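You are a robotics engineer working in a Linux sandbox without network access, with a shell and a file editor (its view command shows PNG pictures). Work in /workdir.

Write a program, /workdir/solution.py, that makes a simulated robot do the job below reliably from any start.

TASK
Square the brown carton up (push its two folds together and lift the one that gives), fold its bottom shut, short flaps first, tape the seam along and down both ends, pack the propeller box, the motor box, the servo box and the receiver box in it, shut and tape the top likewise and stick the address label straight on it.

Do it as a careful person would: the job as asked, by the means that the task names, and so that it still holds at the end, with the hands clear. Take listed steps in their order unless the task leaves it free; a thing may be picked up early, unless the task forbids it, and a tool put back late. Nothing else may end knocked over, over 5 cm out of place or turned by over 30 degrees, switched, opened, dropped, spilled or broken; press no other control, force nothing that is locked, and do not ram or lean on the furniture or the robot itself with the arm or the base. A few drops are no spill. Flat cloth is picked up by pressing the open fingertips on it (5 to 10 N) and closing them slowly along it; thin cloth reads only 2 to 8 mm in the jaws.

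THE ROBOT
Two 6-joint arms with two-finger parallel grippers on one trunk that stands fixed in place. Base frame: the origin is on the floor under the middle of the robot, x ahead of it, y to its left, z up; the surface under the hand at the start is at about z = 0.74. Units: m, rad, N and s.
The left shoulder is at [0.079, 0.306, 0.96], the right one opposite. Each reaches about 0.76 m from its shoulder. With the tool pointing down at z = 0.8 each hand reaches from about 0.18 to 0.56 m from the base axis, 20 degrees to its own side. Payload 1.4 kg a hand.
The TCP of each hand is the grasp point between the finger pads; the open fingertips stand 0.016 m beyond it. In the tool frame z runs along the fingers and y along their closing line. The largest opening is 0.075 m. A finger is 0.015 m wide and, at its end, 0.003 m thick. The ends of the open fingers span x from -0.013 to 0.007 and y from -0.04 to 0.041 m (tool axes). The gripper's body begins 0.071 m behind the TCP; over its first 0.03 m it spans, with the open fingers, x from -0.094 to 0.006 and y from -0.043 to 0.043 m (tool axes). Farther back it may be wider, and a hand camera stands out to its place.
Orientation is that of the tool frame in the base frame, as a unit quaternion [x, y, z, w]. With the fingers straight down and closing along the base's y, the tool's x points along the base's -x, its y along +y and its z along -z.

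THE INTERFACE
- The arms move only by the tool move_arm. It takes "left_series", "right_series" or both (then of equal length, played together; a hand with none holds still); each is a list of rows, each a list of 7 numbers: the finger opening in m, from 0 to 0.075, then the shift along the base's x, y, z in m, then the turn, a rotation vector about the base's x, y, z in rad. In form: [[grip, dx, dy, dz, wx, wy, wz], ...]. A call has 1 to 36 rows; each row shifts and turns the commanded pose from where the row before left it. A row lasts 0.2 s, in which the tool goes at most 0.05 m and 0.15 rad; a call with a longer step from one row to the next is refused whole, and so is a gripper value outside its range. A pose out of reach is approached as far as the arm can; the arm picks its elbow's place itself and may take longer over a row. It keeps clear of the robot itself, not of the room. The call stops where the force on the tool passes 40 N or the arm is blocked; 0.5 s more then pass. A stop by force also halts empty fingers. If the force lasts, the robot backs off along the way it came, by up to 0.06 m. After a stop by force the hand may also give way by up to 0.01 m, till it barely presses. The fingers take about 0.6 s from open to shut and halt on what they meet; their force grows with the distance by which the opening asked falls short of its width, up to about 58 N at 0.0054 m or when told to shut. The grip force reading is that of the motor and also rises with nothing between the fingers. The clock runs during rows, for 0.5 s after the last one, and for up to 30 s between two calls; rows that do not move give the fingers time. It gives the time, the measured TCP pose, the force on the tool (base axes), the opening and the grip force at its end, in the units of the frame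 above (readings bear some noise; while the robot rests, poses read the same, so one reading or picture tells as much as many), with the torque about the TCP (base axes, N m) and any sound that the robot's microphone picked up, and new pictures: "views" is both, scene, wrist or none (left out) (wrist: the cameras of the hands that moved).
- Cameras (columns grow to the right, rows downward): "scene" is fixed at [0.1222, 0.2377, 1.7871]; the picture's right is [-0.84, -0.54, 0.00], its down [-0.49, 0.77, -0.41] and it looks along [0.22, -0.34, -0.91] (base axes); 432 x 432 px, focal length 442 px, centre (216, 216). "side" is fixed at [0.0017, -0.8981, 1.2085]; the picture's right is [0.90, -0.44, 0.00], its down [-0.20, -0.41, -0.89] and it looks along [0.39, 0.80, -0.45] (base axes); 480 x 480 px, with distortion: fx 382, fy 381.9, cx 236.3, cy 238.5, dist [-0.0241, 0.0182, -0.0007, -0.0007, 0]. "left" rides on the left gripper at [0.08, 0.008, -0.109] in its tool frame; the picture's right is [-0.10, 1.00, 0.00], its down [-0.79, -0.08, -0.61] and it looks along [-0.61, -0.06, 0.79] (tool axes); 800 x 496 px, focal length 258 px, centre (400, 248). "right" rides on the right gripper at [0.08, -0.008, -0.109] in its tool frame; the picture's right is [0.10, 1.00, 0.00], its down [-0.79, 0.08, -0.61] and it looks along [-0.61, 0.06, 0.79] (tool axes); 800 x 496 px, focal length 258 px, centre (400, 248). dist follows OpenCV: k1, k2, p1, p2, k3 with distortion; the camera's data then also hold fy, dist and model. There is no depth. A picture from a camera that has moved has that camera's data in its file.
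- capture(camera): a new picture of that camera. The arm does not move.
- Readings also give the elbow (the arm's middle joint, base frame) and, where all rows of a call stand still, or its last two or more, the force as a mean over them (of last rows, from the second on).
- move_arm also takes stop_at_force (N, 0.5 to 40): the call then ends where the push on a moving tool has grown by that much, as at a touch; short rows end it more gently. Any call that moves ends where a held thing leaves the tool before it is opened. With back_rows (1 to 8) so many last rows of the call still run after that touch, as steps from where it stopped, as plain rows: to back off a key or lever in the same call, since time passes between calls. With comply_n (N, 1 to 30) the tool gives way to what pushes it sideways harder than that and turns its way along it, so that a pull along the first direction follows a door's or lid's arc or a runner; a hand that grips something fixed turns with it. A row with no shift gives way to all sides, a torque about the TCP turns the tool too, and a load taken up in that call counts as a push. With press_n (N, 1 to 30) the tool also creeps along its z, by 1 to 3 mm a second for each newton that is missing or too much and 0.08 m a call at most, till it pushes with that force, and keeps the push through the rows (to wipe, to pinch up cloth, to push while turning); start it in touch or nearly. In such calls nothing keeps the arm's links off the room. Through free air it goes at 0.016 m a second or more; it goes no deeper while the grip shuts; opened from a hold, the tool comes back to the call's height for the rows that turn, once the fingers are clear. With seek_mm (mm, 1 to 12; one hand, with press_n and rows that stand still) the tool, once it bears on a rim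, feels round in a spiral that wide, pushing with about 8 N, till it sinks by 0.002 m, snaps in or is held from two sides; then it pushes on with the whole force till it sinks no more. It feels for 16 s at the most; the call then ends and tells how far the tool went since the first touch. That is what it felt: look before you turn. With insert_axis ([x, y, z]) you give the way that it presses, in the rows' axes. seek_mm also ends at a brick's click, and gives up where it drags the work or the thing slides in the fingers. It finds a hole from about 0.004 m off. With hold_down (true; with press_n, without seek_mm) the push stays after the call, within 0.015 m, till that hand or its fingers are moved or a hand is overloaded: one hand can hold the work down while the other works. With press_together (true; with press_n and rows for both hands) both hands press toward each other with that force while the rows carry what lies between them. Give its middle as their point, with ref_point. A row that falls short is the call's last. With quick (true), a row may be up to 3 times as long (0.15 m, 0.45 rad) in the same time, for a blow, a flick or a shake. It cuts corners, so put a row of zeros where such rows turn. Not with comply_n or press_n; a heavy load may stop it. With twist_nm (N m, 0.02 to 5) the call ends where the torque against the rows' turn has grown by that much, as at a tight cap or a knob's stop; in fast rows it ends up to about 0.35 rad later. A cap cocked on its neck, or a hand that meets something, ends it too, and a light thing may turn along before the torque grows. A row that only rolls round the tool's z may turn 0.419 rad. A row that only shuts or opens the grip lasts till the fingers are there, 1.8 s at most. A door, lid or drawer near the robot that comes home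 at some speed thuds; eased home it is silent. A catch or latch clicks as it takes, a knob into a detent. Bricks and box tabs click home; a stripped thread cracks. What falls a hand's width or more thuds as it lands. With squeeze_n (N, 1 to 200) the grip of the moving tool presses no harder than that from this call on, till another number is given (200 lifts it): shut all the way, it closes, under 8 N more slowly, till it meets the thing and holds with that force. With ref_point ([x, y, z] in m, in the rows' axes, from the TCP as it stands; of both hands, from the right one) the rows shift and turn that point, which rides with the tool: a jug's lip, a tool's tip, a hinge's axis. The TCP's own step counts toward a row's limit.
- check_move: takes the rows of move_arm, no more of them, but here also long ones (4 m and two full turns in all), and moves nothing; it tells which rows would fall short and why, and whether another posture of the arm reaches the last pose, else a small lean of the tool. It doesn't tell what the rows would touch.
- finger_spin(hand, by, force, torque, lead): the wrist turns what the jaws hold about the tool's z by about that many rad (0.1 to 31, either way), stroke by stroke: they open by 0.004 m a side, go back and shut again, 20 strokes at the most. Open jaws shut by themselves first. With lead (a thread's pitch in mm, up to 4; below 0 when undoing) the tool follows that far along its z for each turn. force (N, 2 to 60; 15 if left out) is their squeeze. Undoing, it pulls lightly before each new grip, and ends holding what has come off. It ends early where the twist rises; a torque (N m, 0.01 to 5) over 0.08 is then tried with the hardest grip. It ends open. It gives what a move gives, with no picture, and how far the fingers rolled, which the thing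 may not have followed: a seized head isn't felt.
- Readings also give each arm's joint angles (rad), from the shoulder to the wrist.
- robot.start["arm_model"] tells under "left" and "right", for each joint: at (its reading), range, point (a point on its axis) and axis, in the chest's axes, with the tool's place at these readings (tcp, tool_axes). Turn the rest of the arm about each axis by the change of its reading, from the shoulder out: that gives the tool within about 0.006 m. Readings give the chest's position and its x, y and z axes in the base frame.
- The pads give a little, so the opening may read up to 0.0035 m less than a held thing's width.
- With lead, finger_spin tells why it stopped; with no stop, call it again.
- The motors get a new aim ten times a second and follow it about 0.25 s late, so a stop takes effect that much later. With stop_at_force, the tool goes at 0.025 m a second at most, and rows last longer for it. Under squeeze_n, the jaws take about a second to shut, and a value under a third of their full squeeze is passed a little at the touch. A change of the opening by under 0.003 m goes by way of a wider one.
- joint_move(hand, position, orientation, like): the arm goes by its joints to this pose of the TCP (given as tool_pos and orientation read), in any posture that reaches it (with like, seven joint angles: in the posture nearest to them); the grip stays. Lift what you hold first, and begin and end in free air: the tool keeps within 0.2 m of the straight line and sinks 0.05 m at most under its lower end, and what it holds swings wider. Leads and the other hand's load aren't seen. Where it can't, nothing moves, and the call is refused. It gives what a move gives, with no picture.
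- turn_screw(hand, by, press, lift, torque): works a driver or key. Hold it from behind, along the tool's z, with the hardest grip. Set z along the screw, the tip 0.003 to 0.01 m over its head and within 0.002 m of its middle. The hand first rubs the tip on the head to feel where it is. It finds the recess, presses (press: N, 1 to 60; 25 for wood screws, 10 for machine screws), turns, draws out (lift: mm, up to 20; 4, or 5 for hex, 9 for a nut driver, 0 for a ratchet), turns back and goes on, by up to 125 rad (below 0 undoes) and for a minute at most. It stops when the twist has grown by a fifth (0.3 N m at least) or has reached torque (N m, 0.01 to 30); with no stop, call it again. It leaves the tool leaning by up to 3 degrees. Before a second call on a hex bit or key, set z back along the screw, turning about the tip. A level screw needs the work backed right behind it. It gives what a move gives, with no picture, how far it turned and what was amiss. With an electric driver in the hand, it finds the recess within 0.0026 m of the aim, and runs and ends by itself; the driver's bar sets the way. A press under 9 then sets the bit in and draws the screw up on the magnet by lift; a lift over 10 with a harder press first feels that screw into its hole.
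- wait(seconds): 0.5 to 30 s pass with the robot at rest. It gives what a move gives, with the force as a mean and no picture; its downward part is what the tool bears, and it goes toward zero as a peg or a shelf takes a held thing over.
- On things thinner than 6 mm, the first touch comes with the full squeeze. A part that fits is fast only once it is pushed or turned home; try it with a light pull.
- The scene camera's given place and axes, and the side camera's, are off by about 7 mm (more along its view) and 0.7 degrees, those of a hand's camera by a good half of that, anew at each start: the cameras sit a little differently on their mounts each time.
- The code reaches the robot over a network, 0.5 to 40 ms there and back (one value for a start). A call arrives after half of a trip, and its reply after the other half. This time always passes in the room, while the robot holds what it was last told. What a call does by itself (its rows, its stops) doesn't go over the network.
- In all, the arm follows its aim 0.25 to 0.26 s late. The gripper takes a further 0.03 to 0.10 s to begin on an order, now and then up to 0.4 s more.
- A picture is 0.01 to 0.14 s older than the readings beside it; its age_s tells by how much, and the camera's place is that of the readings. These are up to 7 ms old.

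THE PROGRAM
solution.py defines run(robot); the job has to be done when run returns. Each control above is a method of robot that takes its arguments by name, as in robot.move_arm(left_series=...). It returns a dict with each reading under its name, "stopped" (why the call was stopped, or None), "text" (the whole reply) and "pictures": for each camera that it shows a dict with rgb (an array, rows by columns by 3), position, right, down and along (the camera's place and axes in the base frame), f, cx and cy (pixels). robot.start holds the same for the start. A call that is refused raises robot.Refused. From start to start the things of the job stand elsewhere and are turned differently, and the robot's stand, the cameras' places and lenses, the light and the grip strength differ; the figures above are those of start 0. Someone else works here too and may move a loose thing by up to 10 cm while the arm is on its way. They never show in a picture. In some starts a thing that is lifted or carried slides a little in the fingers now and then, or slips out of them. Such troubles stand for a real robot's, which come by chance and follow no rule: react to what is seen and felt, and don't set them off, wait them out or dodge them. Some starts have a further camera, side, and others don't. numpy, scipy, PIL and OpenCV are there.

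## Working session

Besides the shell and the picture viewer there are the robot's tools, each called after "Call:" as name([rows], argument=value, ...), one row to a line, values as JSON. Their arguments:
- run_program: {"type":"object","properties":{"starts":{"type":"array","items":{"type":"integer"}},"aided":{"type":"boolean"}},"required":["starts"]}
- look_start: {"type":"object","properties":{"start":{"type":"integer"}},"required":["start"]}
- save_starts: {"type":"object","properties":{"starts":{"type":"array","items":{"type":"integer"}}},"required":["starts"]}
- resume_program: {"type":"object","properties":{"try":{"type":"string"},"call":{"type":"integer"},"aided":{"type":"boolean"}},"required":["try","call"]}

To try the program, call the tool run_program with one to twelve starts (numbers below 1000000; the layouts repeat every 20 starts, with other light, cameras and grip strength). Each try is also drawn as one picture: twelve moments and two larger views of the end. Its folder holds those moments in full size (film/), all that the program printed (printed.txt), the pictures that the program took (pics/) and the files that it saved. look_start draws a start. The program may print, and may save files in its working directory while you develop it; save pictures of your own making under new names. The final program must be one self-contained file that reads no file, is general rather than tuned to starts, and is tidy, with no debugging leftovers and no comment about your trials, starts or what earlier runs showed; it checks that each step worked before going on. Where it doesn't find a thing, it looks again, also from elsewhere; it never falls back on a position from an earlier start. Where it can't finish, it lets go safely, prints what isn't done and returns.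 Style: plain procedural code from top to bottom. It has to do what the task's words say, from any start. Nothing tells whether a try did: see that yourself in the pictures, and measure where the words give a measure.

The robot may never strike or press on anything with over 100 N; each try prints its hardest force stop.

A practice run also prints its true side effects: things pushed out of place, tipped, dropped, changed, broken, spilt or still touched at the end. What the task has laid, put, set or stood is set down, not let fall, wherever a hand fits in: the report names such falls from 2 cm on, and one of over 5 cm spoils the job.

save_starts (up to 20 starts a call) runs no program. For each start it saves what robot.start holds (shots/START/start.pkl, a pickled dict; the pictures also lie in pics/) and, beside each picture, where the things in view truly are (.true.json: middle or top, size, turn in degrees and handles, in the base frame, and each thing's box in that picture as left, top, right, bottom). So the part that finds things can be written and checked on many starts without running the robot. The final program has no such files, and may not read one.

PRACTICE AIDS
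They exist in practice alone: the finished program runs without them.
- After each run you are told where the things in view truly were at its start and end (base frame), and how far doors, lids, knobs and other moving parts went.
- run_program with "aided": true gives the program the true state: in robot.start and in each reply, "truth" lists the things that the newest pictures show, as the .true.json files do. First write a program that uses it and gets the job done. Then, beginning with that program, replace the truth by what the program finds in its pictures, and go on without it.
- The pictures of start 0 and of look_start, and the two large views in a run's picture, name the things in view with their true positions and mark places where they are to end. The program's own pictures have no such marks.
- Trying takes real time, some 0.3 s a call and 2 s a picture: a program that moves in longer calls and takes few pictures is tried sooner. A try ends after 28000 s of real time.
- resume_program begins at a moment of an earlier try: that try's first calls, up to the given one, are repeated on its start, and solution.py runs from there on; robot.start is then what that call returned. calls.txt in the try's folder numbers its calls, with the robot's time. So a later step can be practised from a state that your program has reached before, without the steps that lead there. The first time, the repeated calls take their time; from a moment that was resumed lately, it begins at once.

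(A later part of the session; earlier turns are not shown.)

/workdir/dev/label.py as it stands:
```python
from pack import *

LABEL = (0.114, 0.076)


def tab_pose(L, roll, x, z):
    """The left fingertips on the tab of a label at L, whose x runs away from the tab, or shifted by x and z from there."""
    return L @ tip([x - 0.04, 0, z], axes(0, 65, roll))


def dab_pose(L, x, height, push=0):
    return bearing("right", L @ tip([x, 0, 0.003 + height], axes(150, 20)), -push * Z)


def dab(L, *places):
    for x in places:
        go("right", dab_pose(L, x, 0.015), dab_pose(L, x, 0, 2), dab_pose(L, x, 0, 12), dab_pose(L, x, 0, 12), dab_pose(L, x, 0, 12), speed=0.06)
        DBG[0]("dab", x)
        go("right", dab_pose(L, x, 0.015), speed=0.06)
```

```bash
cd /workdir/dev; cat plan.py handle.py flaps.py
```

```text
from survey import *

MARGIN = 0.025
FINGER = np.array([[-0.0025, 0.002, 0.009, 0.008], [-0.005, 0.004, -0.005, 0.011], [-0.003, 0.006, -0.022, 0.011], [-0.022, 0.006, -0.024, 0.012],
                   *[[x, 0.01, -0.043, 0.012] for x in (-0.004, -0.022, -0.04)], *[[x, 0.008, -0.062, 0.014] for x in np.linspace(-0.085, -0.004, 5)]])
PALM = np.array([*[[x, y, -0.08, 0.021] for x in (-0.06, -0.03) for y in (-0.025, 0, 0.025)], *[[-0.0445, 0, z, 0.033] for z in (-0.11, -0.14, -0.17)],
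                 [0.092, 0, -0.123, 0.027], *[[x, 0, -0.13, 0.012] for x in (0.005, 0.03, 0.055)]])
GIRTH = np.r_[0.033, 0.035, 0.035, [0.042] * 8]


def block(T, lo, hi):
    """A box to keep clear of, given by two corners in the frame T."""
    return inv(T @ pose(np.add(lo, hi) / 2)), np.abs(np.subtract(hi, lo)) / 2


def balls(hand, q, opening):
    """Middles and radii of spheres that cover the arm, the hand and what it holds."""
    shoulder, elbow, first, second, T = links(hand, q)
    finger = FINGER + [0, opening / 2, 0, 0]
    own = np.vstack([finger, finger * [1, -1, 1, 1], PALM, S["load"][hand]])
    out = np.cross(unit(second - first), [-np.sin(q[0]), np.cos(q[0]), 0])
    arm = [second, second + 0.06 * out, (first + second) / 2, *np.linspace(first, elbow, 6), *np.linspace(elbow, shoulder, 4)[1:3]]
    return np.vstack([apply(T, own[:, :3]), arm]), np.r_[own[:, 3], GIRTH]


def gauge(hand, ignore=()):
    """A function that tells how far the arm's spheres stay from the things known, the other arm and its own upper arm."""
    blocks = [b for name, part in S["world"].items() if name not in ignore for b in part]
    frames, halves = np.array([b[0][:3] for b in blocks]), np.array([b[1] for b in blocks])
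    other = HANDS[hand == "left"]
    centres, sizes = balls(other, joints(other, aimed(other))[0], gap(other))

    def distance(points, radii=None):
        d = np.abs(np.einsum("bij,pj->pbi", frames[:, :, :3], points) + frames[:, :, 3]) - halves
        d = (np.linalg.norm(np.maximum(d, 0), axis=2) + np.minimum(d.max(2), 0)).min(1)
        if radii is None:
            return d
        if other not in ignore:
            d = np.minimum(d, (np.linalg.norm(points[:, None] - centres, axis=2) - sizes).min(1))
        upper = np.vstack([points[-3:], BASE[hand], BASE[hand] - 0.06 * Z])
        d[:-10] = np.minimum(d[:-10], np.linalg.norm(points[:-10, None] - upper, axis=2).min(1) - 0.05)
        return d - radii

    return distance


def way(hand, q0, q1, opening):
    """Joint angles that lead from q0 to q1 clear of everything, or None."""
    distance = gauge(hand)
    ends = [(p, distance(p, r)) for p, r in (balls(hand, q, opening) for q in (q0, q1))]
    lever = np.array([0.5, 0.5, 0.45, 0.25, 0.2, 0.12]) + 0.2 * bool(len(S["load"][hand]))

    def free(a, b):
        s, length = 0, np.linalg.norm((b - a) * lever) + 1e-9
        while True:
            p, r = balls(hand, a + s * (b - a), opening)
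            need = np.min([d - 0.002 + 0.15 * np.linalg.norm(p - at, axis=1) for at, d in ends], 0)
            spare = (distance(p, r) - np.minimum(need, MARGIN)).min()
            if spare < 0 or s == 1:
                return spare >= 0
            s = min(1, s + (0.01 + spare) / length)

    if free(q0, q1):
        return [q0, q1]
    chance, trees, found = np.random.default_rng(0), [[[q0]], [[q1]]], []
    for i in range(3000):
        mine, others = trees[i % 2], trees[1 - i % 2]
        q = mine[chance.integers(len(mine))][-1] + chance.normal(0, chance.uniform(0.01, 0.1), 6) / lever
        q = np.clip(q, LIMITS[:, 0] + [0, 0, 0.5, 0, 0, 0] + 0.03, LIMITS[:, 1] - 0.03)
        a, b = (min(tree, key=lambda path: np.linalg.norm((path[-1] - q) * lever)) for tree in (mine, others))
        if free(a[-1], q):
            mine.append(a + [q])
            if free(q, b[-1]):
                found.append((a + [q] + b[::-1])[::1 - 2 * (i % 2)])
        if len(found) > 3 or (found and i > 400):
            break
    if not found:
        return None
    path = min(found, key=lambda p: np.linalg.norm(np.diff(p, axis=0) * lever, axis=1).sum())
    for _ in range(2):
        path, short = [a + s * (b - a) for a, b in zip(path, path[1:]) for s in (0, 0.5)] + path[-1:], []
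        while len(path) > 1:
            short.append(path[0])
            path = path[next((k for k in range(len(path) - 1, 1, -1) if free(path[0], path[k])), 1):]
        path = (short + path)[::-1]
    return path


def travel(hand, T, grip=None, pace=1):
    """Take the hand through free air to this pose."""
    q, room = joints(hand, T)
    path = way(hand, joints(hand, aimed(hand))[0], q, max(gap(hand), grip or 0)) if room > -0.05 else None
    if path is None:
        raise Trouble(f"the {hand} hand finds no free way")
    rows = [row for a, b in zip(path, path[1:]) for row in sweep(hand, a, b, pace)]
    if not play({hand: rows}, None if grip is None else {hand: grip}):
        raise Trouble(f"the {hand} hand was stopped on its way")


def carton_blocks(F, top, near=0, far=0, left=0, right=0):
    """The walls of the carton that stands at F, and its upper flaps at these angles."""
    blocks = []
    for n, half, width, angle in ((-X, WIDE, LONG, near), (X, WIDE, LONG, far), (Y, LONG, WIDE, left), (-Y, LONG, WIDE, right)):
        H = F @ pose(half / 2 * n + top * Z, np.column_stack([n, np.cross(Z, n), Z]))
        blocks += [block(H, (0, -width / 2 - BOARD, -top), (BOARD, width / 2 + BOARD, 0)),
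                   block(H @ pose([0, 0, 0], rot(Y, -angle)), (0, -width / 2, 0), (BOARD, width / 2, FLAP))]
    return blocks


def room_blocks(K):
    """The table, the robot's stand and the leaflet behind the place where the flat carton lay."""
    return [block(np.eye(4), (-1, -2, 0.5), (2, 2, TABLE)), block(np.eye(4), BEAM[0], BEAM[-1]), block(np.eye(4), (-0.08, -0.03, 0.8), (-0.015, 0.03, 1.8)),
            block(K @ pose([0.255, 0, 0], rot(Y, 18)), (0, -0.3, 0), (0.2, 0.3, 0.36))]


def axes(azimuth, lean, roll=0):
    """Tool axes with the fingers leaning from straight down toward this azimuth. With no roll the camera is behind them."""
    return rot(Z, azimuth) @ rot(Y, -lean) @ aim(-Z, -X) @ rot(Z, roll)
from plan import *

END = LONG / 2 + BOARD


def heading(C):
    return np.arctan2(-C[0, 1], C[1, 1])


def clamp_axes(lean, pitch):
    n = rot(Y, pitch) @ Z
    b = np.radians(lean)
    return aim(n * np.sin(b) - Y * np.cos(b), n * np.cos(b) + Y * np.sin(b))


def fingertip(T):
    return apply(T, [-0.0025, 0, 0.016])


def tumble(C, spot, shut):
    """Take the carton by its ends, turn it a quarter turn away from the robot and set it down at spot (x, y, yaw)."""
    start = np.array([*C[:2, 3], heading(C)])
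    R = turn(-start[2] * Z) @ C[:3, :3]
    phi = 90 * round(np.arctan2(R[0, 2], R[2, 2]) / (np.pi / 2))
    corners = cuboid((-0.0885, -END, -0.0545 if shut else -0.136), (0.0885, END, 0.136))
    grasp, push = (0.022 * Z, 14) if shut else (0 * Z, 12)
    lead, twist = np.zeros((2, 3)), np.zeros(3)

    def hands(t, lift, off=0):
        """From t = -1 to 0 the carton swings to its new yaw, from 0 to 1 it tips over."""
        F = frame(*(start + max(t, 0) * (spot - start))[:2], np.interp(t, [-1, 0, 1], [start[2], min(start[2], spot[2]), spot[2]]))
        yaw, turned = np.degrees(heading(F)), rot(Y, phi + 90 * max(t, 0))
        middle = (lift - (corners @ turned[2]).min()) * Z + turned @ grasp
        return (F @ tip(middle + (END + 0.0045 + off) * Y, clamp_axes(33, pitch + 90 * max(t, 0))),
                tip(apply(F, middle - (END + 0.003 + off) * Y), axes(max(76, yaw + 55), min(58, 66 - yaw / 2), 80)), F[:3, 1])

    def carry(steps, force, speed):
        poses = [(bearing("left", pose(L[:3, 3] + lead[0], turn(twist) @ L[:3, :3]), -force * a), bearing("right", shifted(R, lead[1]), force * a))
                 for L, R, a in (hands(*step) for step in steps)]
        go_both(*zip(*poses), speed=speed, spin=5 * speed)
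        L, R, a = hands(*steps[-1])
        miss = np.array([fingertip(T) - fingertip(measured(h)) for h, T in zip(HANDS, (L, R))])
        lead[:] += 0.6 * (miss - np.outer(miss @ a, a))
        twist[:] += 0.6 * rotvec(L[:3, :3] @ measured("left")[:3, :3].T)
        DBG[0](steps[-1], miss)
        return (miss[1] - miss[0]) @ a

    for pitch in range(122, 155, 4):
        if min(joints("left", hands(t, 0, off)[0])[1] for t, off in ((-1, 0.025), (0, 0))) > 0.1:
            break
    S["world"]["carton"] = [block(C, corners[0], corners[-1])]
    ready = dict(zip(HANDS, hands(-1, 0, 0.025)))
    for hand in HANDS:
        travel(hand, ready[hand], OPEN * (hand == "left"))
    ahead = settle(ready)
    go_both(*[[shifted(T, ahead[h])] for h, T in zip(HANDS, hands(-1, 0, -0.003))], speed=0.04)
    carry([(-1, 0)], push, 0.04)
    carry([(-1, 0.02), (-0.5, 0.02), (0, 0.02)], push, 0.06)
    for part in np.linspace(0, 1, 10)[1:].reshape(3, 3):
        carry([(t, 0.025) for t in part], push, 0.08)
    carry([(1, 0.016)], push, 0.04)
    carry([(1, 0.007)], push, 0.04)
    carry([(1, 0.005)], 0, 0.04)
    go_both(*zip(hands(1, 0.005, 0.03)[:2]), speed=0.06)
    S["world"]["carton"] = [block(frame(*spot) @ pose(-(corners @ rot(Y, phi + 90)[2]).min() * Z, rot(Y, phi + 90)), corners[0], corners[-1])]


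def pinch_pose(hand, F, top, off=0, bent=1):
    """The jaws round the upright short flap on this hand's side."""
    side, lean, slant = (1, 22, 18) if hand == "left" else (-1, 0, 38)
    return F @ pose([0, side * (LONG + BOARD) / 2, top + off] + rot(X, -lean * bent) @ (0.066 * Z), rot(X, -lean) @ axes(0, slant))


def set_square(F, top, spot):
    """Take the standing carton by its short flaps and set it down square at spot (x, y, yaw)."""
    start = np.array([*F[:2, 3], heading(F)])
    above = {h: pinch_pose(h, F, top, 0.06, 0.3) for h in HANDS}
    for hand in HANDS:
        travel(hand, above[hand], OPEN)
    lead = settle(above)

    def hands(*steps, **options):
        go_both(*[[shifted(pinch_pose(h, frame(*(start + t * (spot - start))), top, off, bent), lead[h]) for t, off, bent in steps] for h in HANDS], **options)

    hands((0, 0, 0.3), speed=0.1)
    go("right", aimed("right"), grip=0, squeeze_n=200)
    hands((0, 0, 1), grips={"left": 0.02}, speed=0.04)
    go("left", aimed("left"), grip=0, squeeze_n=200)
    DBG[0]((0,), np.array([gap(h) for h in HANDS]))
    hands(*[(t, 0.012, 1) for t in np.linspace(0, 1, 5)], speed=0.06, spin=0.3)
    lead = settle({h: pinch_pose(h, frame(*spot), top, 0.012) for h in HANDS})
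    hands((1, -0.001, 1), speed=0.04)
    DBG[0]((1,), np.array([gap(h) for h in HANDS]))
    go("left", aimed("left"), grip=0.02)
    hands((1, -0.001, 0), speed=0.04)
    hands((1, -0.001, 0), grips={h: 0.06 for h in HANDS})
    hands((1, 0.06, 0), speed=0.1)
from handle import *


def on_flap(top, n, angle, out, along, off=0):
    """The point over the flap of the wall that faces n, that far out from its hinge, and the flap's outer normal."""
    up, normal = (rot(np.cross(n, Z), angle) @ v for v in (Z, n))
    hinge = n * (WIDE / 2, LONG / 2, 0) + (top - BOARD * abs(n[1])) * Z
    return hinge + out * up + along * np.abs(np.cross(n, Z)) + (BOARD + 0.004 + off) * normal, normal


def short_pose(hand, F, top, angle, off=0, push=0):
    at = lambda *values: np.interp(angle, [0, 45, 90, 150], values)
    if hand == "left":
        n, along, R = Y, 0, axes(at(-105, -95, -90, -90), at(55, 45, 35, 22), at(40, 20, 0, 0))
    else:
        n, along, R = -Y, -0.01, axes(at(34, 39, 44, 50), at(55, 35, 22, 5), at(80, 50, 20, 0))
    p, normal = on_flap(top, n, angle, at(0.062, 0.062, 0.06, 0.052), along, off)
    return bearing(hand, F @ tip(p, R), -push * F[:3, :3] @ normal)


def long_pose(hand, F, top, angle, off=0, push=0):
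    at = lambda *values: np.interp(angle, [0, 45, 90], values)
    if hand == "left":
        n, along, R = X, 0.07, axes(at(-114, -112, -110), at(68, 60, 52), at(-80, -45, -10))
    else:
        n, along, R = -X, 0.06, axes(at(15, 35, 32), at(36, 32, 32), at(92, 100, 95))
    p, normal = on_flap(top, n, angle, 0.06, along, off)
    return bearing(hand, F @ tip(p, R), -push * F[:3, :3] @ normal)


def lying_pose(F, top, height):
    """The right hand lies across both short flaps: its fingertips on the left one, its heel on the right one."""
    at = lambda *values: np.interp(height, [0, 0.035], values)
    return F @ tip([at(-0.023, -0.006), 0.062, top - 0.002 + height], axes(at(79, 84), 42 - 120 * height, 180))


def hinge_pose(F, top, angle, off=0):
    """The left hand's jaws round the left edge of the far long flap, which stands at this angle."""
    return F @ pose([(WIDE + BOARD) / 2, 0, top], rot(Y, -angle)) @ pose([0, 0.103 + off, 0.06 + off / 3], axes(-90, 62))


def over_pose(hand, F, top, angle, off=0, push=0):
    """The right hand reaches over the near long flap and bears down on the far one."""
    return bearing(hand, F @ tip(on_flap(top, X, angle, 0.055, -0.06, off)[0], axes(60, 20)), -push * Z)


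def to_flap(hand, place, F, top, angle=0):
    ready = place(hand, F, top, angle, 0.02)
    travel(hand, ready, 0)
    settle({hand: ready})


def bend(place, F, top, push, speed=0.06, **angles):
    """Take each hand named through its flap's angles."""
    paths = {h: route(h, [place(h, F, top, a, 0, push * min(1, a / 30)) for a in angles[h]], speed) for h in angles}
    play(paths)


def fold_short(F, top, most):
    """Bend the short flaps in, beyond flat as far as there is room, so that their creases set."""
    for hand in HANDS[::-1]:
        to_flap(hand, short_pose, F, top)
    bend(short_pose, F, top, 3, **{h: np.linspace(0, most[h], 10) for h in HANDS})
    S["reading"] = S["robot"].wait(seconds=10)
    bend(short_pose, F, top, 0, 0.09, **{h: np.linspace(most[h], 45, 5)[1:] for h in HANDS})
    S["world"]["carton"] = carton_blocks(F, top, 0, 0, 60, 60)


def start_long(F, top):
    """Get the long flaps over short flaps that spring up: the right hand keeps these down till a long flap does."""
    above, ready = lying_pose(F, top, 0.1), hinge_pose(F, top, 0, 0.05)
    travel("left", ready, 0.04)
    lead = settle({"left": ready})["left"]
    go("left", shifted(hinge_pose(F, top, 0), lead), speed=0.06)
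    lead = settle({"left": hinge_pose(F, top, 0)})["left"]
    go("left", aimed("left"), grip=0, squeeze_n=200)
    DBG[0]("pinched", gap("left"))
    travel("right", above, 0)
    ahead = settle({"right": above})["right"]
    go("right", *[shifted(lying_pose(F, top, height), ahead) for height in (0.035, 0)], speed=0.06)
    settle({"right": lying_pose(F, top, 0)})
    DBG[0]("lying")
    go("left", *[shifted(hinge_pose(F, top, a), lead) for a in (12, 24, 35)], speed=0.05, spin=0.3)
    DBG[0]("half")
    go("right", shifted(lying_pose(F, top, 0), 0.1 * Z), speed=0.08)
    go("left", *[shifted(hinge_pose(F, top, a), lead) for a in (50, 65)], speed=0.05, spin=0.3)
    S["world"]["carton"] = carton_blocks(F, top, 0, 65, 90, 90)
    to_flap("right", over_pose, F, top, 62)
    bend(over_pose, F, top, 1, right=(64,))
    DBG[0]("far")
    go("left", aimed("left"), aimed("left"), grip=0.022)
    go("left", shifted(hinge_pose(F, top, 65, 0.05), lead), speed=0.08)
    DBG[0]("let go")
    bend(over_pose, F, top, 8, right=(75, 90))
    S["world"]["carton"] = carton_blocks(F, top, 0, 90, 90, 90)
    to_flap("left", long_pose, F, top, 90)
    bend(long_pose, F, top, 12, left=(90,))
    DBG[0]("ready")
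    go("right", over_pose("right", F, top, 90, 0.03), speed=0.08)
    to_flap("right", long_pose, F, top)
    DBG[0]("one")
    bend(long_pose, F, top, 5, right=(0, 10, 20, 35, 50, 70, 90))
    DBG[0]("both")


def fold_long(F, top, hold):
    if hold:
        start_long(F, top)
    else:
        for hand in HANDS[::-1]:
            to_flap(hand, long_pose, F, top)
        bend(long_pose, F, top, 5, **{h: (0, 10, 20, 35, 50, 70, 90) for h in HANDS})
    S["reading"] = S["robot"].wait(seconds=25)
    bend(long_pose, F, top, 0, 0.09, **{h: (75, 60, 45, 30) for h in HANDS})
    S["world"]["carton"] = carton_blocks(F, top, 50, 50, 90, 90)
```

```bash
cd /workdir/dev; cat tape.py pack.py
```

```text
from flaps import *

ROLL, ROLLER = np.array([0.0325, 0.0096, 0]), np.array([0.138, -0.0525, 0])
SHIFT_HOLD = pose([-0.075, -0.012, -0.003], aim(-Z, -X))
WORK_HOLD = pose([-0.05, -0.012, -0.003], rot(Y, -10) @ aim(-Z, X))
GUN_BALLS = np.array([*[[*(ROLL + rot(Z, a) @ (0.028 * X)), 0.031] for a in range(0, 360, 60)], [*ROLLER, 0.029], [0.1, -0.03, 0, 0.029],
                      [0.07, -0.03, 0, 0.029], [-0.005, -0.025, -0.015, 0.022], [-0.005, 0.003, -0.015, 0.022],
                      *[[h, -0.012, 0, 0.018] for h in (-0.13, -0.1, -0.07, -0.04)]])


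def gun_blocks(G):
    return [block(G, (-0.022, -0.045, -0.03), (0.087, 0.064, 0.029)), block(G, (0.06, -0.066, -0.03), (0.152, 0, 0.027)),
            block(G, (-0.146, -0.023, -0.03), (-0.02, -0.001, 0.018))]


def take_gun(G, hold):
    T = G @ hold
    above = shifted(T, 0.06 * Z)
    travel("right", above, OPEN)
    lead = settle({"right": above})["right"]
    DBG[0]("above")
    go("right", shifted(T, lead), speed=0.08)
    settle({"right": T})
    DBG[0]("round")
    go("right", aimed("right"), grip=0, squeeze_n=200)
    del S["world"]["gun"]
    S["load"]["right"] = np.c_[apply(inv(hold), GUN_BALLS[:, :3]), GUN_BALLS[:, 3]]


def put_gun(G, hold):
    T = G @ hold
    above = shifted(T, 0.02 * Z)
    lead = settle({"right": above})["right"]
    go("right", shifted(T, lead - 0.004 * Z), speed=0.04)
    go("right", aimed("right"), aimed("right"), grip=0.05)
    go("right", shifted(T, 0.07 * Z), speed=0.1)
    S["load"]["right"] = np.zeros((0, 4))
    S["world"]["gun"] = gun_blocks(G)


def gun_at(F, y, z, angle):
    """The gun's pose with its roller here in the seam's plane and its handle raised by this angle from the way it goes."""
    R = rot(X, angle) @ np.column_stack([-Y, Z, -X])
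    return F @ pose([0, y, z] - R @ ROLLER, R)


def flaps_held(F, top, height, push=0):
    return bearing("left", F @ tip([0, 0.075, top + BOARD + 0.004 + height], axes(-90, 42, 0)), -push * Z)


def carton_held(F, top, height, push=0):
    return bearing("left", F @ tip([0.05, 0.035, top + BOARD + 0.004 + height], axes(-120, 45, -35)), push * (0.15 * F[:3, 1] - Z))


def press_down(place, F, top, opening, push):
    """Lower the left hand onto the carton's top till it bears on it with this force."""
    above = place(F, top, 0.06)
    travel("left", above, opening)
    lead = settle({"left": above})["left"]
    go("left", *[shifted(place(F, top, h, p), lead) for h, p in ((0.035, 0), (0.015, 4), (0, 5), (0, push))], speed=0.05)


def let_up(place, F, top):
    go("left", place(F, top, 0.01), place(F, top, 0.05), speed=0.1)


def roller_aim(F, y, z, facing, angle, push, off=0):
    """The aim that presses the roller on this point of the carton, whose normal is tilted to the left by facing."""
    roller, middle = apply(inv(S["hold"]), [ROLLER, ROLL])
    normal = rot(X, -facing) @ Z
    T = gun_at(F, *([y, z] + (0.012 + off) * normal[1:]), angle) @ S["hold"]
    T = bearing("right", shifted(T, F[:3, :3] @ S["lead"]), 4.5 * Z, middle)
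    return bearing("right", T, -push * F[:3, :3] @ normal, roller)


def roll(F, *steps, speed=0.04):
    """Take the roller through these steps, keeping it over the seam. Gives its place on the carton."""
    go("right", *[roller_aim(F, *step) for step in steps], speed=speed, spin=0.4)
    now = apply(inv(F) @ measured("right") @ inv(S["hold"]), ROLLER)
    S["lead"][0] -= 0.6 * now[0]
    DBG[0](steps[-1], now, S["lead"])
    return now


def tape_on(F, top):
    """Hold the flaps shut, start the tape on the right end and roll it up over the edge onto them."""
    up = top + BOARD
    lead = S["lead"] = np.zeros(3)
    travel("right", roller_aim(F, -END, up - 0.065, -90, 120, 0, 0.04), pace=0.7)
    press_down(flaps_held, F, top, 0.06, 13)
    lead[2] = up - 0.065 - roll(F, (-END, up - 0.065, -90, 120, 0, 0.015))[2]
    roll(F, (-END, up - 0.065, -90, 120, 0, 0.004))
    roll(F, (-END, up - 0.065, -90, 120, 8))
    wall = roll(F, (-END, up - 0.02, -90, 120, 8))[1]
    if not any(roll(F, (-END, up + rise, -90, 112, 7))[1] > wall + 0.014 for rise in (-0.006, 0, 0.006, 0.012, 0.018, 0.024)):
        raise Trouble("the roller does not climb onto the carton")
    lead[2] = 0
    roll(F, (-END + 0.02, up, 0, 100, 0, 0.004))
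    roll(F, (-END + 0.02, up, 0, 95, 0, -0.003), (-END + 0.024, up, 0, 90, 9))
    roll(F, (-0.07, up, 0, 82, 9))
    if roll(F, (-0.04, up, 0, 80, 9))[1] < -0.07:
        raise Trouble("the roller does not run along the seam")
    let_up(flaps_held, F, top)
    travel("left", parking("left"))


def tape_along(F, top):
    up, low = top + BOARD, 26 if top > 0.15 else 34
    roll(F, (0.02, up, 0, 60, 9))
    S["lead"][1] = 0.08 - roll(F, (0.08, up, 0, low, 8))[1]
    press_down(carton_held, F, top, 0, 18)


def tape_off(F, top):
    """Roll the tape on to the left end and down it, and cut it there."""
    up, low = top + BOARD, 26 if top > 0.15 else 34
    level = roll(F, (0.095, up, 0, low, 8))[2]
    if not any(roll(F, (END + beyond, up, 0, low, 7))[2] < level - 0.012 for beyond in (-0.008, 0, 0.008, 0.016, 0.024)):
        raise Trouble("the roller does not leave the top")
    edge, S["lead"][1] = level - 0.012, 0
    S["lead"][2] = edge - 0.024 - roll(F, (END, edge - 0.024, 90, low, 0, 0.004))[2]
    roll(F, (END, edge - 0.024, 90, low, 0, -0.004), (END, edge - 0.028, 90, low, 8), speed=0.03)
    roll(F, (END, edge - 0.045, 90, low, 8), speed=0.03)
    roll(F, (END, edge - 0.062, 90, low, 8), speed=0.03)
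    DBG[0]('down')
    roll(F, (END, edge - 0.062, 90, low, 0, 0.004))
    let_up(carton_held, F, top)
    travel("left", parking("left"))
    roll(F, (END, edge - 0.062, 90, 66, 1))
    roll(F, (END, up - 0.04, 90, 66, 0, 0.06), (END, up + 0.06, 90, 70, 0, 0.06), speed=0.1)
from tape import *

BOXES = {"propeller box": (0.14, 0.036, 0.034), "motor box": (0.052, 0.052, 0.04), "servo box": (0.066, 0.042, 0.036), "receiver box": (0.072, 0.044, 0.026)}
NO_LOAD = np.zeros((0, 4))


def box_blocks(B, size):
    return [block(B, np.multiply(size, (-0.5, -0.5, 0)), np.multiply(size, (0.5, 0.5, 1)))]


def box_hold(size, flip, lean, tilt=0):
    """The tool's pose relative to the middle of a box's bottom."""
    return pose([0, 0, max(size[2] - 0.008, 0.024 + 0.0004 * abs(tilt))], rot(Z, flip) @ rot(X, tilt) @ rot(Y, lean) @ aim(-Z, X))


def holds(hand, name, B, size, leans=(0, 8, -8), tilts=(0, 6, -6, 12, -12)):
    """The holds (flip, lean, tilt) by which the hand gets at this box, the best first."""
    distance, found = gauge(hand, ("table", name, *HANDS)), []
    for flip in range(0, 360, 90 if size[0] < 0.06 else 180):
        for lean in leans:
            for tilt in tilts:
                T = B @ box_hold(size, flip, lean, tilt)
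                (q, room), (_, above) = joints(hand, T), joints(hand, shifted(T, 0.05 * Z))
                clear = distance(*balls(hand, q, size[1] + 0.02)).min() if min(room, above) > 0.06 else -1
                if clear > 0.002:
                    found.append((abs(lean) / 2 + abs(tilt) - 500 * min(clear, 0.025) - 20 * min(room, 0.3), flip, lean, tilt))
                    break
    return [hold[1:] for hold in sorted(found)]


def footprint(B, size):
    return apply(B, [[x * size[0], y * size[1], 0.02] for x in (-0.5, -0.25, 0, 0.25, 0.5) for y in (-0.5, 0.5)])


def free_spots(name, size):
    """Poses on the table where this box is clear of everything, the roomiest and nearest to the right arm first."""
    distance, found = gauge("right", ("table", name, *HANDS)), []
    for x in np.arange(0.2, 0.62, 0.02):
        for y in np.arange(-0.7, 0.45, 0.02):
            for yaw in np.radians(np.arange(0, 180, 30)):
                B = frame(x, y, yaw)
                P = footprint(B, size)
                if min(cv2.pointPolygonTest(S["hull"], p[:2], True) for p in P[[0, 1, -2, -1]]) > -0.005:
                    clear = distance(P).min()
                    if clear > 0.025:
                        found.append((max(np.hypot(x - 0.06, y + 0.3), 0.46) / 3 - min(clear, 0.05), x, y, yaw))
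    return [frame(*spot[1:]) for spot in sorted(found)]


def take_box(hand, name, B, size, hold):
    T = B @ box_hold(size, *hold)
    above = shifted(T, 0.05 * Z)
    travel(hand, above, min(OPEN, size[1] + 0.024))
    lead = settle({hand: above})[hand]
    go(hand, shifted(T, lead), speed=0.08)
    settle({hand: T})
    go(hand, aimed(hand), grip=0, squeeze_n=20)
    del S["world"][name]
    along = np.linspace(size[1] - size[0], size[0] - size[1], 4) / 2
    S["load"][hand] = np.c_[apply(inv(box_hold(size, *hold[:2])), [[x, 0, size[2] / 2] for x in along]), [0.6 * size[1]] * 4]
    go(hand, shifted(above, lead), speed=0.08)
    DBG[0]("took", gap(hand))


def lower_box(hand, T, size, lead):
    go(hand, shifted(T, lead + 0.008 * Z), speed=0.06)
    lead = settle({hand: shifted(T, 0.008 * Z)})[hand]
    go(hand, shifted(T, lead), speed=0.04)
    DBG[0]("lowered", gap(hand))
    go(hand, aimed(hand), aimed(hand), aimed(hand), grip=size[1] + 0.012)
    S["load"][hand] = NO_LOAD
    return lead


def plan_move(name, B, size, hands):
    """A hand, its hold on the box, a free spot where the right hand gets at the box, and the hold there."""
    takes = {hand: holds(hand, name, B, size, (0, 10, -10, 20, -20), (0, 8, -8, 16, -16, 24, -24)) for hand in hands}
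    for spot in free_spots(name, size):
        for hand in hands:
            for take in takes[hand]:
                puts = holds(hand, name, spot, size, take[1:2], (0, 6, -6))
                if puts and holds("right", name, spot, size, tilts=(0, 6, -6)):
                    return hand, take, spot, puts[0]
    raise Trouble(f"there is no place to put the {name}")


def move_box(name, hands):
    B, size = S["find"](name)
    hand, take, spot, put = plan_move(name, B, size, hands)
    DBG[0]("plan", hand, take, spot[:2, 3], put)
    take_box(hand, name, B, size, take)
    T = spot @ box_hold(size, *put)
    above = shifted(T, 0.05 * Z)
    travel(hand, above, pace=0.7)
    lower_box(hand, T, size, settle({hand: above})[hand])
    go(hand, above, speed=0.1)
    S["world"][name] = box_blocks(spot, size)
    travel(hand, parking(hand))


def stow(name, F, lane, floor):
    """Put a box into the carton, in this lane and at this height. The hand only just fits the carton's length."""
    B, size = S["find"](name)
    if not holds("right", name, B, size):
        move_box(name, HANDS)
        B, size = S["find"](name)
    hold = holds("right", name, B, size)[0]
    DBG[0]("hold", hold)
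    take_box("right", name, B, size, hold)
    box = apply(inv(box_hold(size, *hold[:2])), cuboid(np.multiply(size, (-0.5, -0.5, 0)), np.multiply(size, (0.5, 0.5, 1))))
    tilt = 0 if lane < 0 else 10 if floor < 0.02 else 5
    at = lambda y, z, tilt=tilt: F @ pose([lane, -y, z], rot(Y, -tilt) @ aim(-Z, -Y))
    above, entry, low = at(0.008, 0.25, 12), at(0.008, 0.125), at(-0.014, floor + box[:, 2].max() + 0.0003 * tilt + 0.001)
    travel("right", above, pace=0.7)
    lead = settle({"right": above})["right"]
    go("right", shifted(at(0.008, 0.18), lead), shifted(entry, lead), speed=0.1)
    lead = settle({"right": entry})["right"]
    go("right", shifted(at(-0.014, 0.1), lead), speed=0.06)
    lead = lower_box("right", low, size, lead)
    go("right", *[shifted(T, lead) for T in (at(-0.014, 0.1), entry, at(0.008, 0.18), above)], speed=0.1)
    return floor + size[2]
```

```bash
cd /workdir; cat dev/devtools.py dev/tt.py dev/dry.py dev/data.py; echo ------; cat runs/021_start2/solution.py; echo -----; cat runs/048_start2/solution.py; echo -----; cat runs/056_start2/solution.py
```

```text
"""Development only: logging wrapper round the robot, checkpoints."""
import pickle, time, os, sys, glob, numpy as np
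from core import *
from motion import *
np.set_printoptions(precision=4, suppress=True, linewidth=200)
KNOWN=('t','stops so far','left_','right_','chest','truth','pictures','text','stopped','taken','left joints allow','right joints allow')
class Logged:
    def __init__(s, robot):
        s.r=robot; s.out=open('log.txt','w',buffering=1); s.std=sys.stdout; sys.stdout=s.out; s.start=robot.start; s.Refused=robot.Refused; s.log=[]; s.n=0; s.t0=time.time(); s.quiet=False
    def keep(s,name,kw,r):
        e={k:v for k,v in r.items() if k!='pictures'}
        e['pictures']={c:{k:v for k,v in p.items() if k!='rgb'} for c,p in r.get('pictures',{}).items()}
        if 'truth' in r:
            S['truth']=r['truth']; S.setdefault('known',{}).update({t['name']:t for t in r['truth']})
        with open('log.pkl','ab') as f: pickle.dump((s.n,name,kw,e,{k:v for k,v in S.items() if k not in('robot','reading','truth','find')}),f)
        for c,p in r.get('pictures',{}).items(): cv2.imwrite(f'p{s.n:03d}_{c}.png',p['rgb'][...,::-1],[cv2.IMWRITE_PNG_COMPRESSION,1])
    def __getattr__(s,name):
        f=getattr(s.r,name)
        def g(**kw):
            r=f(**kw); s.n+=1; s.keep(name,kw,r)
            if name!='capture':
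                extra={k:v for k,v in r.items() if not (k=='t' or k.startswith(KNOWN[1:]))}
                out=f"#{s.n} t={r.get('t')} "
                for h in HANDS:
                    if h+'_series' in kw or kw.get('hand')==h:
                        T=truly(h,as_read(h,r),S['error'][h]); A=aimed(h)
                        out+=f"{h[0].upper()} e={np.round((T[:3,3]-A[:3,3])*1000).astype(int)} a={np.degrees(apart(A,T)[1]):.1f} F={np.round(r[h+'_force']).astype(int)} g={r[h+'_finger_gap']} "
                if r.get('stopped'): out+=' STOP '+str(r['stopped']).replace('the force on the tool ','').replace('stopped in ','').split(';')[0][:90]
                if extra: out+=' '+str(extra)
                if not s.quiet or extra or r.get('stopped'): print(out)
            return r
        return g
def thing(name):
    return S['known'].get(name)
def angles(tag=''):
    if 'truth' not in S: return
    print('   ',tag,' '.join(sorted(''.join(w[0] for w in t['name'].split()[2:4]).upper()+'=%d'%t['now'] for t in S['truth'] if 'now' in t)), [v for k,v in (thing('brown carton') or {}).items() if k in('centre','yaw','tilt')])
def snap(*cams):
    out=[S['robot'].capture(camera=c) for c in cams if c in S['mount']]
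    print('    pics',S['robot'].n,cams)
def mark(tag):
    S['mark']=tag; S['reading']=S['robot'].wait(seconds=0.5)
    print('== MARK',tag,'call',S['robot'].n,'wall %.0f'%(time.time()-S['robot'].t0))
def boot(robot,run=None,call=None):
    """Begin afresh, or pick up S from that call of that run."""
    L=Logged(robot); r=robot.start
    if run:
        with open(sorted(glob.glob(f'/workdir/runs/{run}*'))[0]+'/log.pkl','rb') as f:
            while True:
                e=pickle.load(f)
                if e[0]==call: break
        S.update(e[4]); S.setdefault('place',np.array([0.3827,-0.122,-0.2183])); S.update(robot=L,reading=r); L.n=call
        import plan; S.setdefault('world',{'room':plan.room_blocks(frame0())}); S.setdefault('load',{h:np.zeros((0,4)) for h in HANDS})
        print('resumed; off by',[np.round(np.subtract(r[h+'_tool_pos'],e[3].get(h+'_tool_pos',r[h+'_tool_pos']))*1e3,1) for h in HANDS])
    else: begin(L)
    L.keep('start',{},r)
def st(tag='',cam='scene'):
    snap(cam); c=thing('brown carton'); K=frame0()
    print('      ',tag,'wall',thing('brown carton left wall')['now'],c['centre'],c['yaw'],c['tilt'],*[np.round(apply(inv(K)@measured(h),[-0.0025,0,0.016])*1e3).astype(int) for h in HANDS],' '.join(sorted(''.join(w[0] for w in t['name'].split()[2:4]).upper()+'=%d'%t['now'] for t in S['truth'] if 'flap' in t['name'] and abs(t['now'])>=1)))
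def frame0():
    x,y,yaw=S['place']; return pose([x,y,TABLE],turn(yaw*Z))
def carton_from(truth):
    """True carton pose: origin at the walls' middle, x to the front wall, y to the left wall, z to the top."""
    A,B=[],[]; W={'front':(0.08675,0),'back':(-0.08675,0),'left':(0,0.12175),'right':(0,-0.12175)}
    for t in truth:
        w=t['name'].split()
        if w[:2]!=['brown','carton']: continue
        if len(w)==2: A.append((0.08675,0,0)); B.append(t['centre'])
        elif w[-1]=='wall': A.append((*W[w[2]],0)); B.append(t['centre'])
        elif w[-1]=='flap': A.append((*W[w[2]],(1 if w[3]=='top' else -1)*(0.0505 if w[2] in('front','back') else 0.047))); B.append(t['pivot'])
    A,B=np.array(A,float),np.array(B,float)
    R=Rotation.align_vectors(B-B.mean(0),A-A.mean(0))[0].as_matrix()
    return pose(B.mean(0)-R@A.mean(0),R)
def flaps_of(truth):
    return ' '.join(sorted(''.join(w[0] for w in t['name'].split()[2:4]).upper()+'=%.0f'%t['now'] for t in truth if 'now' in t and t['name'].startswith('brown') and (abs(t['now'])>=1.5) and ('wall' not in t['name'] or abs(t['now']-90)>1.5)))
def tc(tag='',cams=('scene',)):
    snap(*cams); C=carton_from(S['truth'])
    yaw=np.arctan2(-C[0,1],C[1,1]); R=turn(-yaw*Z)@C[:3,:3]
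    print('      ',tag,'at',np.round(C[:3,3]-[0,0,TABLE],3),'yaw %.1f phi %.1f side %.1f'%(np.degrees(yaw),np.degrees(np.arctan2(R[0,2],R[2,2]))%360,np.degrees(np.arcsin(R[2,1]))),flaps_of(S['truth']))
    return C
def true_gun():
    t=thing('red tape gun'); return pose(t['centre'],rot(Z,t['yaw']))
def on_walls():
    """The hands' parts in the frames of the true end walls: along the wall, out of it, up."""
    T={t['name']:t for t in S['known'].values()}; C=carton_from(S['truth']); out=''
    names={t['name'] for t in S['truth']}
    for h,s in (('left',1),('right',-1)):
        w=T[f'brown carton {h} wall']; a=np.radians(w['now'])
        L,R=(np.array(T[f'brown carton {k} wall']['centre']) for k in ('left','right'))
        f,b=np.array(T['brown carton']['centre']),np.array(T['brown carton back wall']['centre'])
        x=unit(b-f); z=unit(np.cross(x,L-R)); W=pose(w['centre'],np.column_stack([x,s*np.cross(z,x),z]))
        M=measured(h); g=gap(h)/2
        loc=lambda p:(apply(M,p)-W[:3,3])@W[:3,:3]
        from body import hand_parts
        P=loc(np.vstack(hand_parts(h,gap(h))[1:4:2]+hand_parts(h,gap(h))[4:])); P=P[(abs(P[:,0])<0.1)&(abs(P[:,2])<0.14)]
        out+=f" {h[0]} tips {np.round(loc([[-0.0025,y,0.016] for y in ((-g,g) if h=='left' else (0,))])*1e3).astype(int).tolist()} body {np.round(P[P[:,1].argmin()]*1e3).astype(int) if len(P) else ''} aerr {np.degrees(rotvec(M[:3,:3]@aimed(h)[:3,:3].T)).round(1)}"
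    print('           ',out)

DRY=sys.argv[0].endswith('dry.py')
def true_world():
    from plan import block
    for n,t in S['known'].items():
        if n.endswith(' box') or n=='label feeder':
            h=np.array(t['size'])/2; S['world'][n]=[block(pose(t['centre'],rot(Z,t['yaw'])),-h,h)]
from devtools import *
from label import *
P=apply(inv(WORK_HOLD),ROLLER); r=0.012
def roller(): return apply(inv(S['F'])@measured('right'),P)
def show(tag,cams=('side',)):
    tc(tag,cams); g=[t for t in S['truth'] if 'gun' in t['name']]
    G=measured('right')@inv(WORK_HOLD)
    print('        roller',(roller()*1e3).round(),'true-meas',g and (S['F'][:3,:3].T@(g[0]['centre']-G[:3,3])*1e3).round(),'M',np.round(S['F'][:3,:3].T@S['reading']['right_moment'],2))
def at(y,z,a,fy=0,fz=0,x=0):
    F=S['F']; T=shifted(gun_at(F,y,z,a),x*F[:3,0])@WORK_HOLD
    W=bearing('right',T,4.5*Z,apply(inv(WORK_HOLD),[0.03,0,0]))
    return bearing('right',W,F[:3,:3]@[0,fy,fz],P)
def spy(point,d,h='left'):
    best=None
    for roll in range(0,360,15):
        T=pose(point+d,aim(-d,Y)@rot(Z,roll)@rot(X,-15))@inv(S['mount'][h]); q,room=joints(h,T)
        c=gauge(h)(*balls(h,q,0.075)).min()
        sc=min(room,0.15)+min(c,0.06)*5
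        if best is None or sc>best[0]: best=(sc,T)
    print('spy',best[0]); travel(h,best[1],0.075)

def aided_setup(n):
    from t_lay import LAY
    K,th=LAY[n]; P=[apply(K,cuboid((-0.136,-0.207,0),(0.136,0.207,0))),apply(K,[[0.25,0.25,0],[0.25,-0.25,0]])]
    for k,t in th.items():
        if k.endswith(' box') or k=='label feeder':
            h=np.array(t['size'])/2; P.append(apply(pose(t['centre'],rot(Z,t['yaw'])),cuboid(-h,h)))
    S['hull']=cv2.convexHull(np.vstack(P)[:,:2].astype(np.float32))
    if 'table' not in S['world']: S['world']['table']=S['world']['room'][:1]; S['world']['room']=S['world']['room'][1:]
    def find(name):
        if DRY and name in S['world']: return inv(S['world'][name][0][0])@pose([0,0,-BOXES[name][2]/2]),BOXES[name]
        snap('scene','side'); t=thing(name); B=frame(*t['centre'][:2],np.radians(t['yaw'])); S['world'][name]=box_blocks(B,BOXES[name]); return B,BOXES[name]
    S['find']=find
def inside(F):
    for t in S['truth']:
        if t['name'].endswith(' box'): print('      ',t['name'],np.round(apply(inv(F),t['centre'])*1e3),round(t['yaw']-np.degrees(heading(F))),t['tilt'])

def standing(tag,top,*flaps):
    C=tc(tag); F=S['F']=frame(*C[:2,3],heading(C)); S['world']['carton']=carton_blocks(F,top,*flaps); return F
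"""dry.py RUN CALL: run solution.py against a robot that tracks perfectly and sees nothing new."""
import sys,os,pickle,glob,runpy
sys.path.insert(0,'/workdir/dev')
from devtools import *
run,call=sys.argv[1],int(sys.argv[2])
last={};truth=None
with open(sorted(glob.glob(f'/workdir/runs/{run}*'))[0]+'/log.pkl','rb') as f:
    while True:
        e=pickle.load(f); last.update({k:v for k,v in e[3].items() if k!='pictures'})
        if e[0]==call: break
class Fake:
    Refused=ValueError
    def __init__(s):
        s.start=dict(last,pictures={},stopped=None,text=''); s.T={h:e[4]['sent'][h] for h in HANDS}; s.r=dict(s.start); s.r.pop('heard',None); [s.r.pop(k) for k in list(s.r) if 'reach' in k]; s.r.pop('arm_model',None)
    def move_arm(s,**kw):
        import plan
        worst={}
        for h in HANDS:
            T=s.T[h]
            for row in kw.get(h+'_series',[]):
                T=pose(T[:3,3]+row[1:4],turn(row[4:])@T[:3,:3]); q,room=joints(h,T)
                if room<0.03: worst[h+' room']=min(worst.get(h+' room',1),round(room,2))
                P,r=plan.balls(h,joints(h,truly(h,T,S['error'][h]))[0],row[0])
                for name in S['world']:
                    if name=='carton' or name.endswith(' box') and sys._getframe(4).f_code.co_name=='take_box': continue
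                    d=plan.gauge(h,[n for n in S['world'] if n!=name]+list(HANDS))(P,r)
                    if name=='table': d[len(d)-11-len(S['load'][h]):-11]=1
                    if d.min()<0.008: worst[h+' '+name]=min(worst.get(h+' '+name,(1,)),(round(float(d.min()),3),int(d.argmin())))
        if worst: print('   tight',sys._getframe(3).f_code.co_name,sys._getframe(4).f_code.co_name,sys._getframe(5).f_code.co_name,{k:str(v) for k,v in worst.items()},file=out)
        for h in HANDS:
            for row in kw.get(h+'_series',[]):
                s.T[h]=pose(s.T[h][:3,3]+row[1:4],turn(row[4:])@s.T[h][:3,:3]); s.r[h+'_finger_gap']=row[0]
            s.r[h+'_tool_pos']=list(s.T[h][:3,3]); s.r[h+'_orientation']=list(Rotation.from_matrix(s.T[h][:3,:3]).as_quat())
        s.r['t']=round(s.r['t']+0.5+0.2*max(len(kw.get(h+'_series',[])) for h in HANDS),1)
        return dict(s.r)
    def wait(s,seconds): return dict(s.r)
    def capture(s,camera): return dict(pictures={},truth=last['truth'])
os.makedirs('/workdir/tmp/dry',exist_ok=True); os.chdir('/workdir/tmp/dry')
if os.path.exists('log.pkl'): os.remove('log.pkl')
out=sys.stdout
try:
    runpy.run_path('/workdir/solution.py')['run'](Fake()); print('dry run ok, t =',S['reading']['t'],file=out)
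except BaseException:
    import traceback; sys.stdout.flush(); print(open("log.txt").read()[-600:],file=out); print(traceback.format_exc()[-900:].replace("np.float64",""),file=out); sys.exit(1)
import pickle,glob,json
from cam import *
np.set_printoptions(precision=4, suppress=True, linewidth=200)
def rundir(n): return sorted(glob.glob(f'/workdir/runs/{n:03d}_*'))[0] if n else sorted(glob.glob('/workdir/runs/*'))[-1]
def loadlog(n):
    d=rundir(n) if not isinstance(n,str) else n; out=[]
    with open(d+'/log.pkl','rb') as f:
        while True:
            try: out.append(pickle.load(f))
            except EOFError: break
    return d,out
def views(n,cams=None):
    """(call, camera, view, last reading, truth)"""
    d,L=loadlog(n); last=None; truth=None
    for k,name,kw,e,aims in L:
        if 't' in e: last=e
        truth=e.get('truth',truth)
        for c,p in e['pictures'].items():
            if cams and c not in cams: continue
            im=cv2.imread(f'{d}/p{k:03d}_{c}.png')
            if im is None: continue
            yield k,c,view_of(dict(p,rgb=im[...,::-1].copy())),last,truth
def shot(i):
    d=pickle.load(open(f'/workdir/shots/{i}/start.pkl','rb')); T={}
    for f in glob.glob(f'/workdir/shots/{i}/pics/*.true.json'):
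        for t in json.load(open(f))['things']: T[t['name']]=t
    return d,T
def tool(r,h): return pose(r[h+'_tool_pos'],Rotation.from_quat(r[h+'_orientation']).as_matrix())
def draw(img,view,segs,col=(0,255,0),s=1,T=None):
    for a,b in segs:
        P=np.linspace(a,b,8); TT=view['T'] if T is None else T
        ok=((P-TT[:3,3])@TT[:3,2])>0.01
        p=(project(view,P,T)+0.5)*s-0.5
        for i in range(7):
            if ok[i] and ok[i+1] and abs(p[i:i+2]).max()<1e4: cv2.line(img,tuple((p[i]*16).astype(int)),tuple((p[i+1]*16).astype(int)),col,1,cv2.LINE_AA,4)
def big(view,s): return np.ascontiguousarray(cv2.resize(view['rgb'],None,fx=s,fy=s,interpolation=cv2.INTER_CUBIC))
def save(img,name='m'): cv2.imwrite(f'/workdir/tmp/{name}.png',img[...,::-1])
def tile(ims,cols,w):
    ims=[cv2.resize(i,(w,int(i.shape[0]*w/i.shape[1])),interpolation=cv2.INTER_AREA) for i in ims]; rows=[]
    for k in range(0,len(ims),cols):
        r=ims[k:k+cols]; h=max(i.shape[0] for i in r); R=np.zeros((h,w*cols,3),np.uint8)
        for j,i in enumerate(r): R[:i.shape[0],j*w:(j+1)*w]=i
        rows.append(R)
    return np.vstack(rows)
def boxsegs(lo,hi,T=np.eye(4)):
    c=apply(T,[[ (lo,hi)[i][0],(lo,hi)[j][1],(lo,hi)[k][2]] for i in(0,1) for j in(0,1) for k in(0,1)])
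    return [(c[a],c[b]) for a in range(8) for b in range(a) if bin(a^b).count('1')==1]
------
import sys; sys.path.insert(0,'/workdir/dev')
from devtools import *
from survey import *
def run(robot):
    boot(robot,'008',43); K=frame(*S['place']); c,a=K[:3,0],K[:3,1]; S['robot'].quiet=True
    lean=lambda d: rot(c,d)@aim(-Z,-c)
    RL=lean(-32); g=0.045
    P=lambda y,z:apply(K,[0,y,z])
    outer=np.array([-0.0025,-g/2,0.016]); inner=np.array([-0.0025,g/2,0.016]); mid=np.array([-0.0025,0,0.016])
    at=lambda p,R,q: pose(p-R@q,R)
    H=lambda: [np.round(apply(inv(K)@measured(h),q)*1e3,1) for h,q in zip(HANDS,(mid,outer))]
    go('right',shifted(aimed('right'),0.05*Z)); go('right',at(P(-0.216,0.03),lean(30),outer),grip=g)
    zl,zr=-0.0026,0.0002
    tests=((0,0.0055,24),)
    for hl,hr,F in tests:
        y0=apply(inv(K),thing('brown carton')['centre'])[1]-0.085
        G={'left':tip(P(y0+0.209,zl+hl),RL),'right':at(P(y0-0.213,zr+hr),lean(30),outer)}
        go_both([G['left']],[G['right']],speed=0.05); settle(G,0.0008,3)
        G={'left':shifted(G['left'],-0.002*a),'right':shifted(G['right'],0.005*a)}
        go_both([shifted(aimed('left'),-0.006*a)],[shifted(aimed('right'),0.007*a)],speed=0.03); print((hl,hr,F),H())
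        lead={h:aimed(h)[:3,3]-G[h][:3,3] for h in HANDS}
        def both(up,F):
            return bearing('left',shifted(G['left'],lead['left']),-F*a-2*Z),bearing('right',shifted(G['right'],lead['right']+up*Z),F*a,outer)
        go_both(*zip(*[both(*p) for p in ((0,4),(0,F))]),speed=0.05,spin=0.2); print(H())
        go_both(*zip(*[both(*p) for p in ((0.012,F),)]),speed=0.03,spin=0.2); st()
        opened=thing('brown carton left wall')['now']>3
        if (hl,hr,F)==tests[-1]: break
        go_both(*zip(*[both(*p) for p in ((0.006,10),(-0.002,8),(-0.002,0))]),speed=0.05,spin=0.2)
        go_both([shifted(aimed('left'),0.007*a)],[shifted(aimed('right'),-0.025*a)],speed=0.05); st('after')
    if not opened: return
    S['robot'].quiet=False
    def both(d,F,s=0,up=0):
        s=s*(0.1+y0)-y0; lam=np.interp(d,[30,80],[30,40]); e=np.interp(d,[45,90],[0.002,0.026])
        t=np.radians(d); sl=np.radians(max(d,90-lam))
        p=P(-0.037-s-0.17*np.cos(t)+e*np.cos(sl),0.003+up+0.17*np.sin(t)-e*np.sin(sl))
        return bearing('left',tip(P(0.207-s,zl+up),RL),-F*a-2*Z*(up==0)),bearing('right',at(p,lean(lam),outer),F*a+1*Z,outer)
    for seq in ([(8,20),(12,16),(20,12),(30,9)],[(45,6),(60,4)],[(62,4,0,0.012),(70,3,0.5,0.012),(80,2,1,0.012)],[(90,2,1,0.004)]):
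        go_both(*zip(*[both(*p) for p in seq]),speed=0.06,spin=0.2); st(seq[-1]); print(H()); snap('side')
    s=0.1
    def top(d,F,up=0):
        t=np.radians(d); lam=(180-d)/2-5
        return bearing('right',at(P(-0.035-s-0.17*np.cos(t)+np.interp(d,[90,150],[0.033,0.031]),0.007+0.17*np.sin(t)+up),lean(lam),inner),-F*Z,inner)
    go('right',top(90,8),speed=0.04); st('pressed'); snap('side')
    go('left',tip(P(0.235-s,0.02),RL),tip(P(0.27-s,0.1),RL),tip(P(0.33,0.2),lean(-10)),speed=0.1); st('left away'); mark('held')
    if thing('brown carton left wall')['now']<70: return
    for most in (120,140,150):
        go('right',*[top(d,np.interp(d,[100,130],[8,3])) for d in np.linspace(90,most,7)],speed=0.08); st(('bent',most)); snap('side')
        go('right',*[top(d,np.interp(d,[100,130],[8,3])) for d in np.linspace(most,90,7)],speed=0.08); st('back')
    go('right',top(90,0),top(90,0,0.05),speed=0.05); st('free'); snap('side'); mark('free')
-----
import sys; sys.path.insert(0,'/workdir/dev')
from tt import *
import tape
def standing(tag,*flaps):
    C=tc(tag); F=S['F']=frame(*C[:2,3],heading(C)); S['world']['carton']=carton_blocks(F,0.1863,*flaps); return F
def run(robot):
    boot(robot,'047',151); robot=S['robot']; top=0.1863; robot.quiet=True
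    G=pose([0.3497,-0.4614,0.769],rot(Z,-13))
    F=standing('long',53,53,90,90)
    travel('left',parking('left')); travel('right',pose([0.3,-0.46,0.93],aim(-Z,-X)),OPEN); snap('right')
    if 'dry' not in os.getcwd(): G=true_gun()
    S['world']['gun']=gun_blocks(G)
    for d in range(0,90,5):
        G2=G@pose(ROLL)@pose([0,0,0],rot(Z,d))@pose(-ROLL)
        if joints('right',G2@WORK_HOLD)[1]>0.15: break
    take_gun(G,SHIFT_HOLD)
    go('right',shifted(G@SHIFT_HOLD,0.025*Z),speed=0.06)
    go('right',shifted(G2@SHIFT_HOLD,0.025*Z),speed=0.1)
    put_gun(G2,SHIFT_HOLD); snap('right')
    G2=S['G']=true_gun() if 'dry' not in os.getcwd() else G2
    take_gun(G2,WORK_HOLD); S['hold']=WORK_HOLD
    go('right',shifted(G2@WORK_HOLD,0.05*Z),speed=0.06); mark('gun')
    def dbg(*a):
        print(*[np.round(v,3) for v in a if not isinstance(v,str)],S['reading'].get('heard'))
        if isinstance(a[0],str): show(a[0],('scene','side')); mark(a[0])
    tape.dbg=dbg
    tape_seam(F,top); mark('taped')
    F=standing('taped',90,90,90,90)
    travel('right',shifted(G2@WORK_HOLD,0.1*Z),pace=0.7)
    spy(apply(F,[0,END,top-0.03]),F[:3,:3]@[0.1,0.22,0.1]); show('spy',('left','side','scene'))
-----
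import sys; sys.path.insert(0,'/workdir/dev')
from tt import *
def run(robot):
    boot(robot,'053',230); robot=S['robot']; robot.quiet=True
    C=tc('taped'); true_world(); aided_setup(2)
    tumble(C,np.array([0.385,-0.18,np.radians(8)]),True); mark('lying')
    C=tc('lying',('scene','side')) if not DRY else frame(0.385,-0.18,np.radians(8))@pose([0,0,0.0885],rot(Y,270))
    tumble(C,np.array([0.38,-0.15,np.radians(28)]),True)
    for h in HANDS: travel(h,parking(h))
    C=tc('upright',('scene','side')) if not DRY else frame(0.38,-0.15,np.radians(30)); mark('upright')
    DBG[0]=print
    height={0.036:0.007,-0.024:0.007}
    for name,lane in zip(BOXES,(0.036,-0.024,-0.024,0.036)):
        F=S['F']=frame(*C[:2,3],heading(C)); S['world']['carton']=carton_blocks(F,0.1045)
        height[lane]=stow(name,F,lane,height[lane])
        if not DRY: C=tc(name,('scene','right')); inside(F)
        travel('right',parking('right')); mark(name)
```

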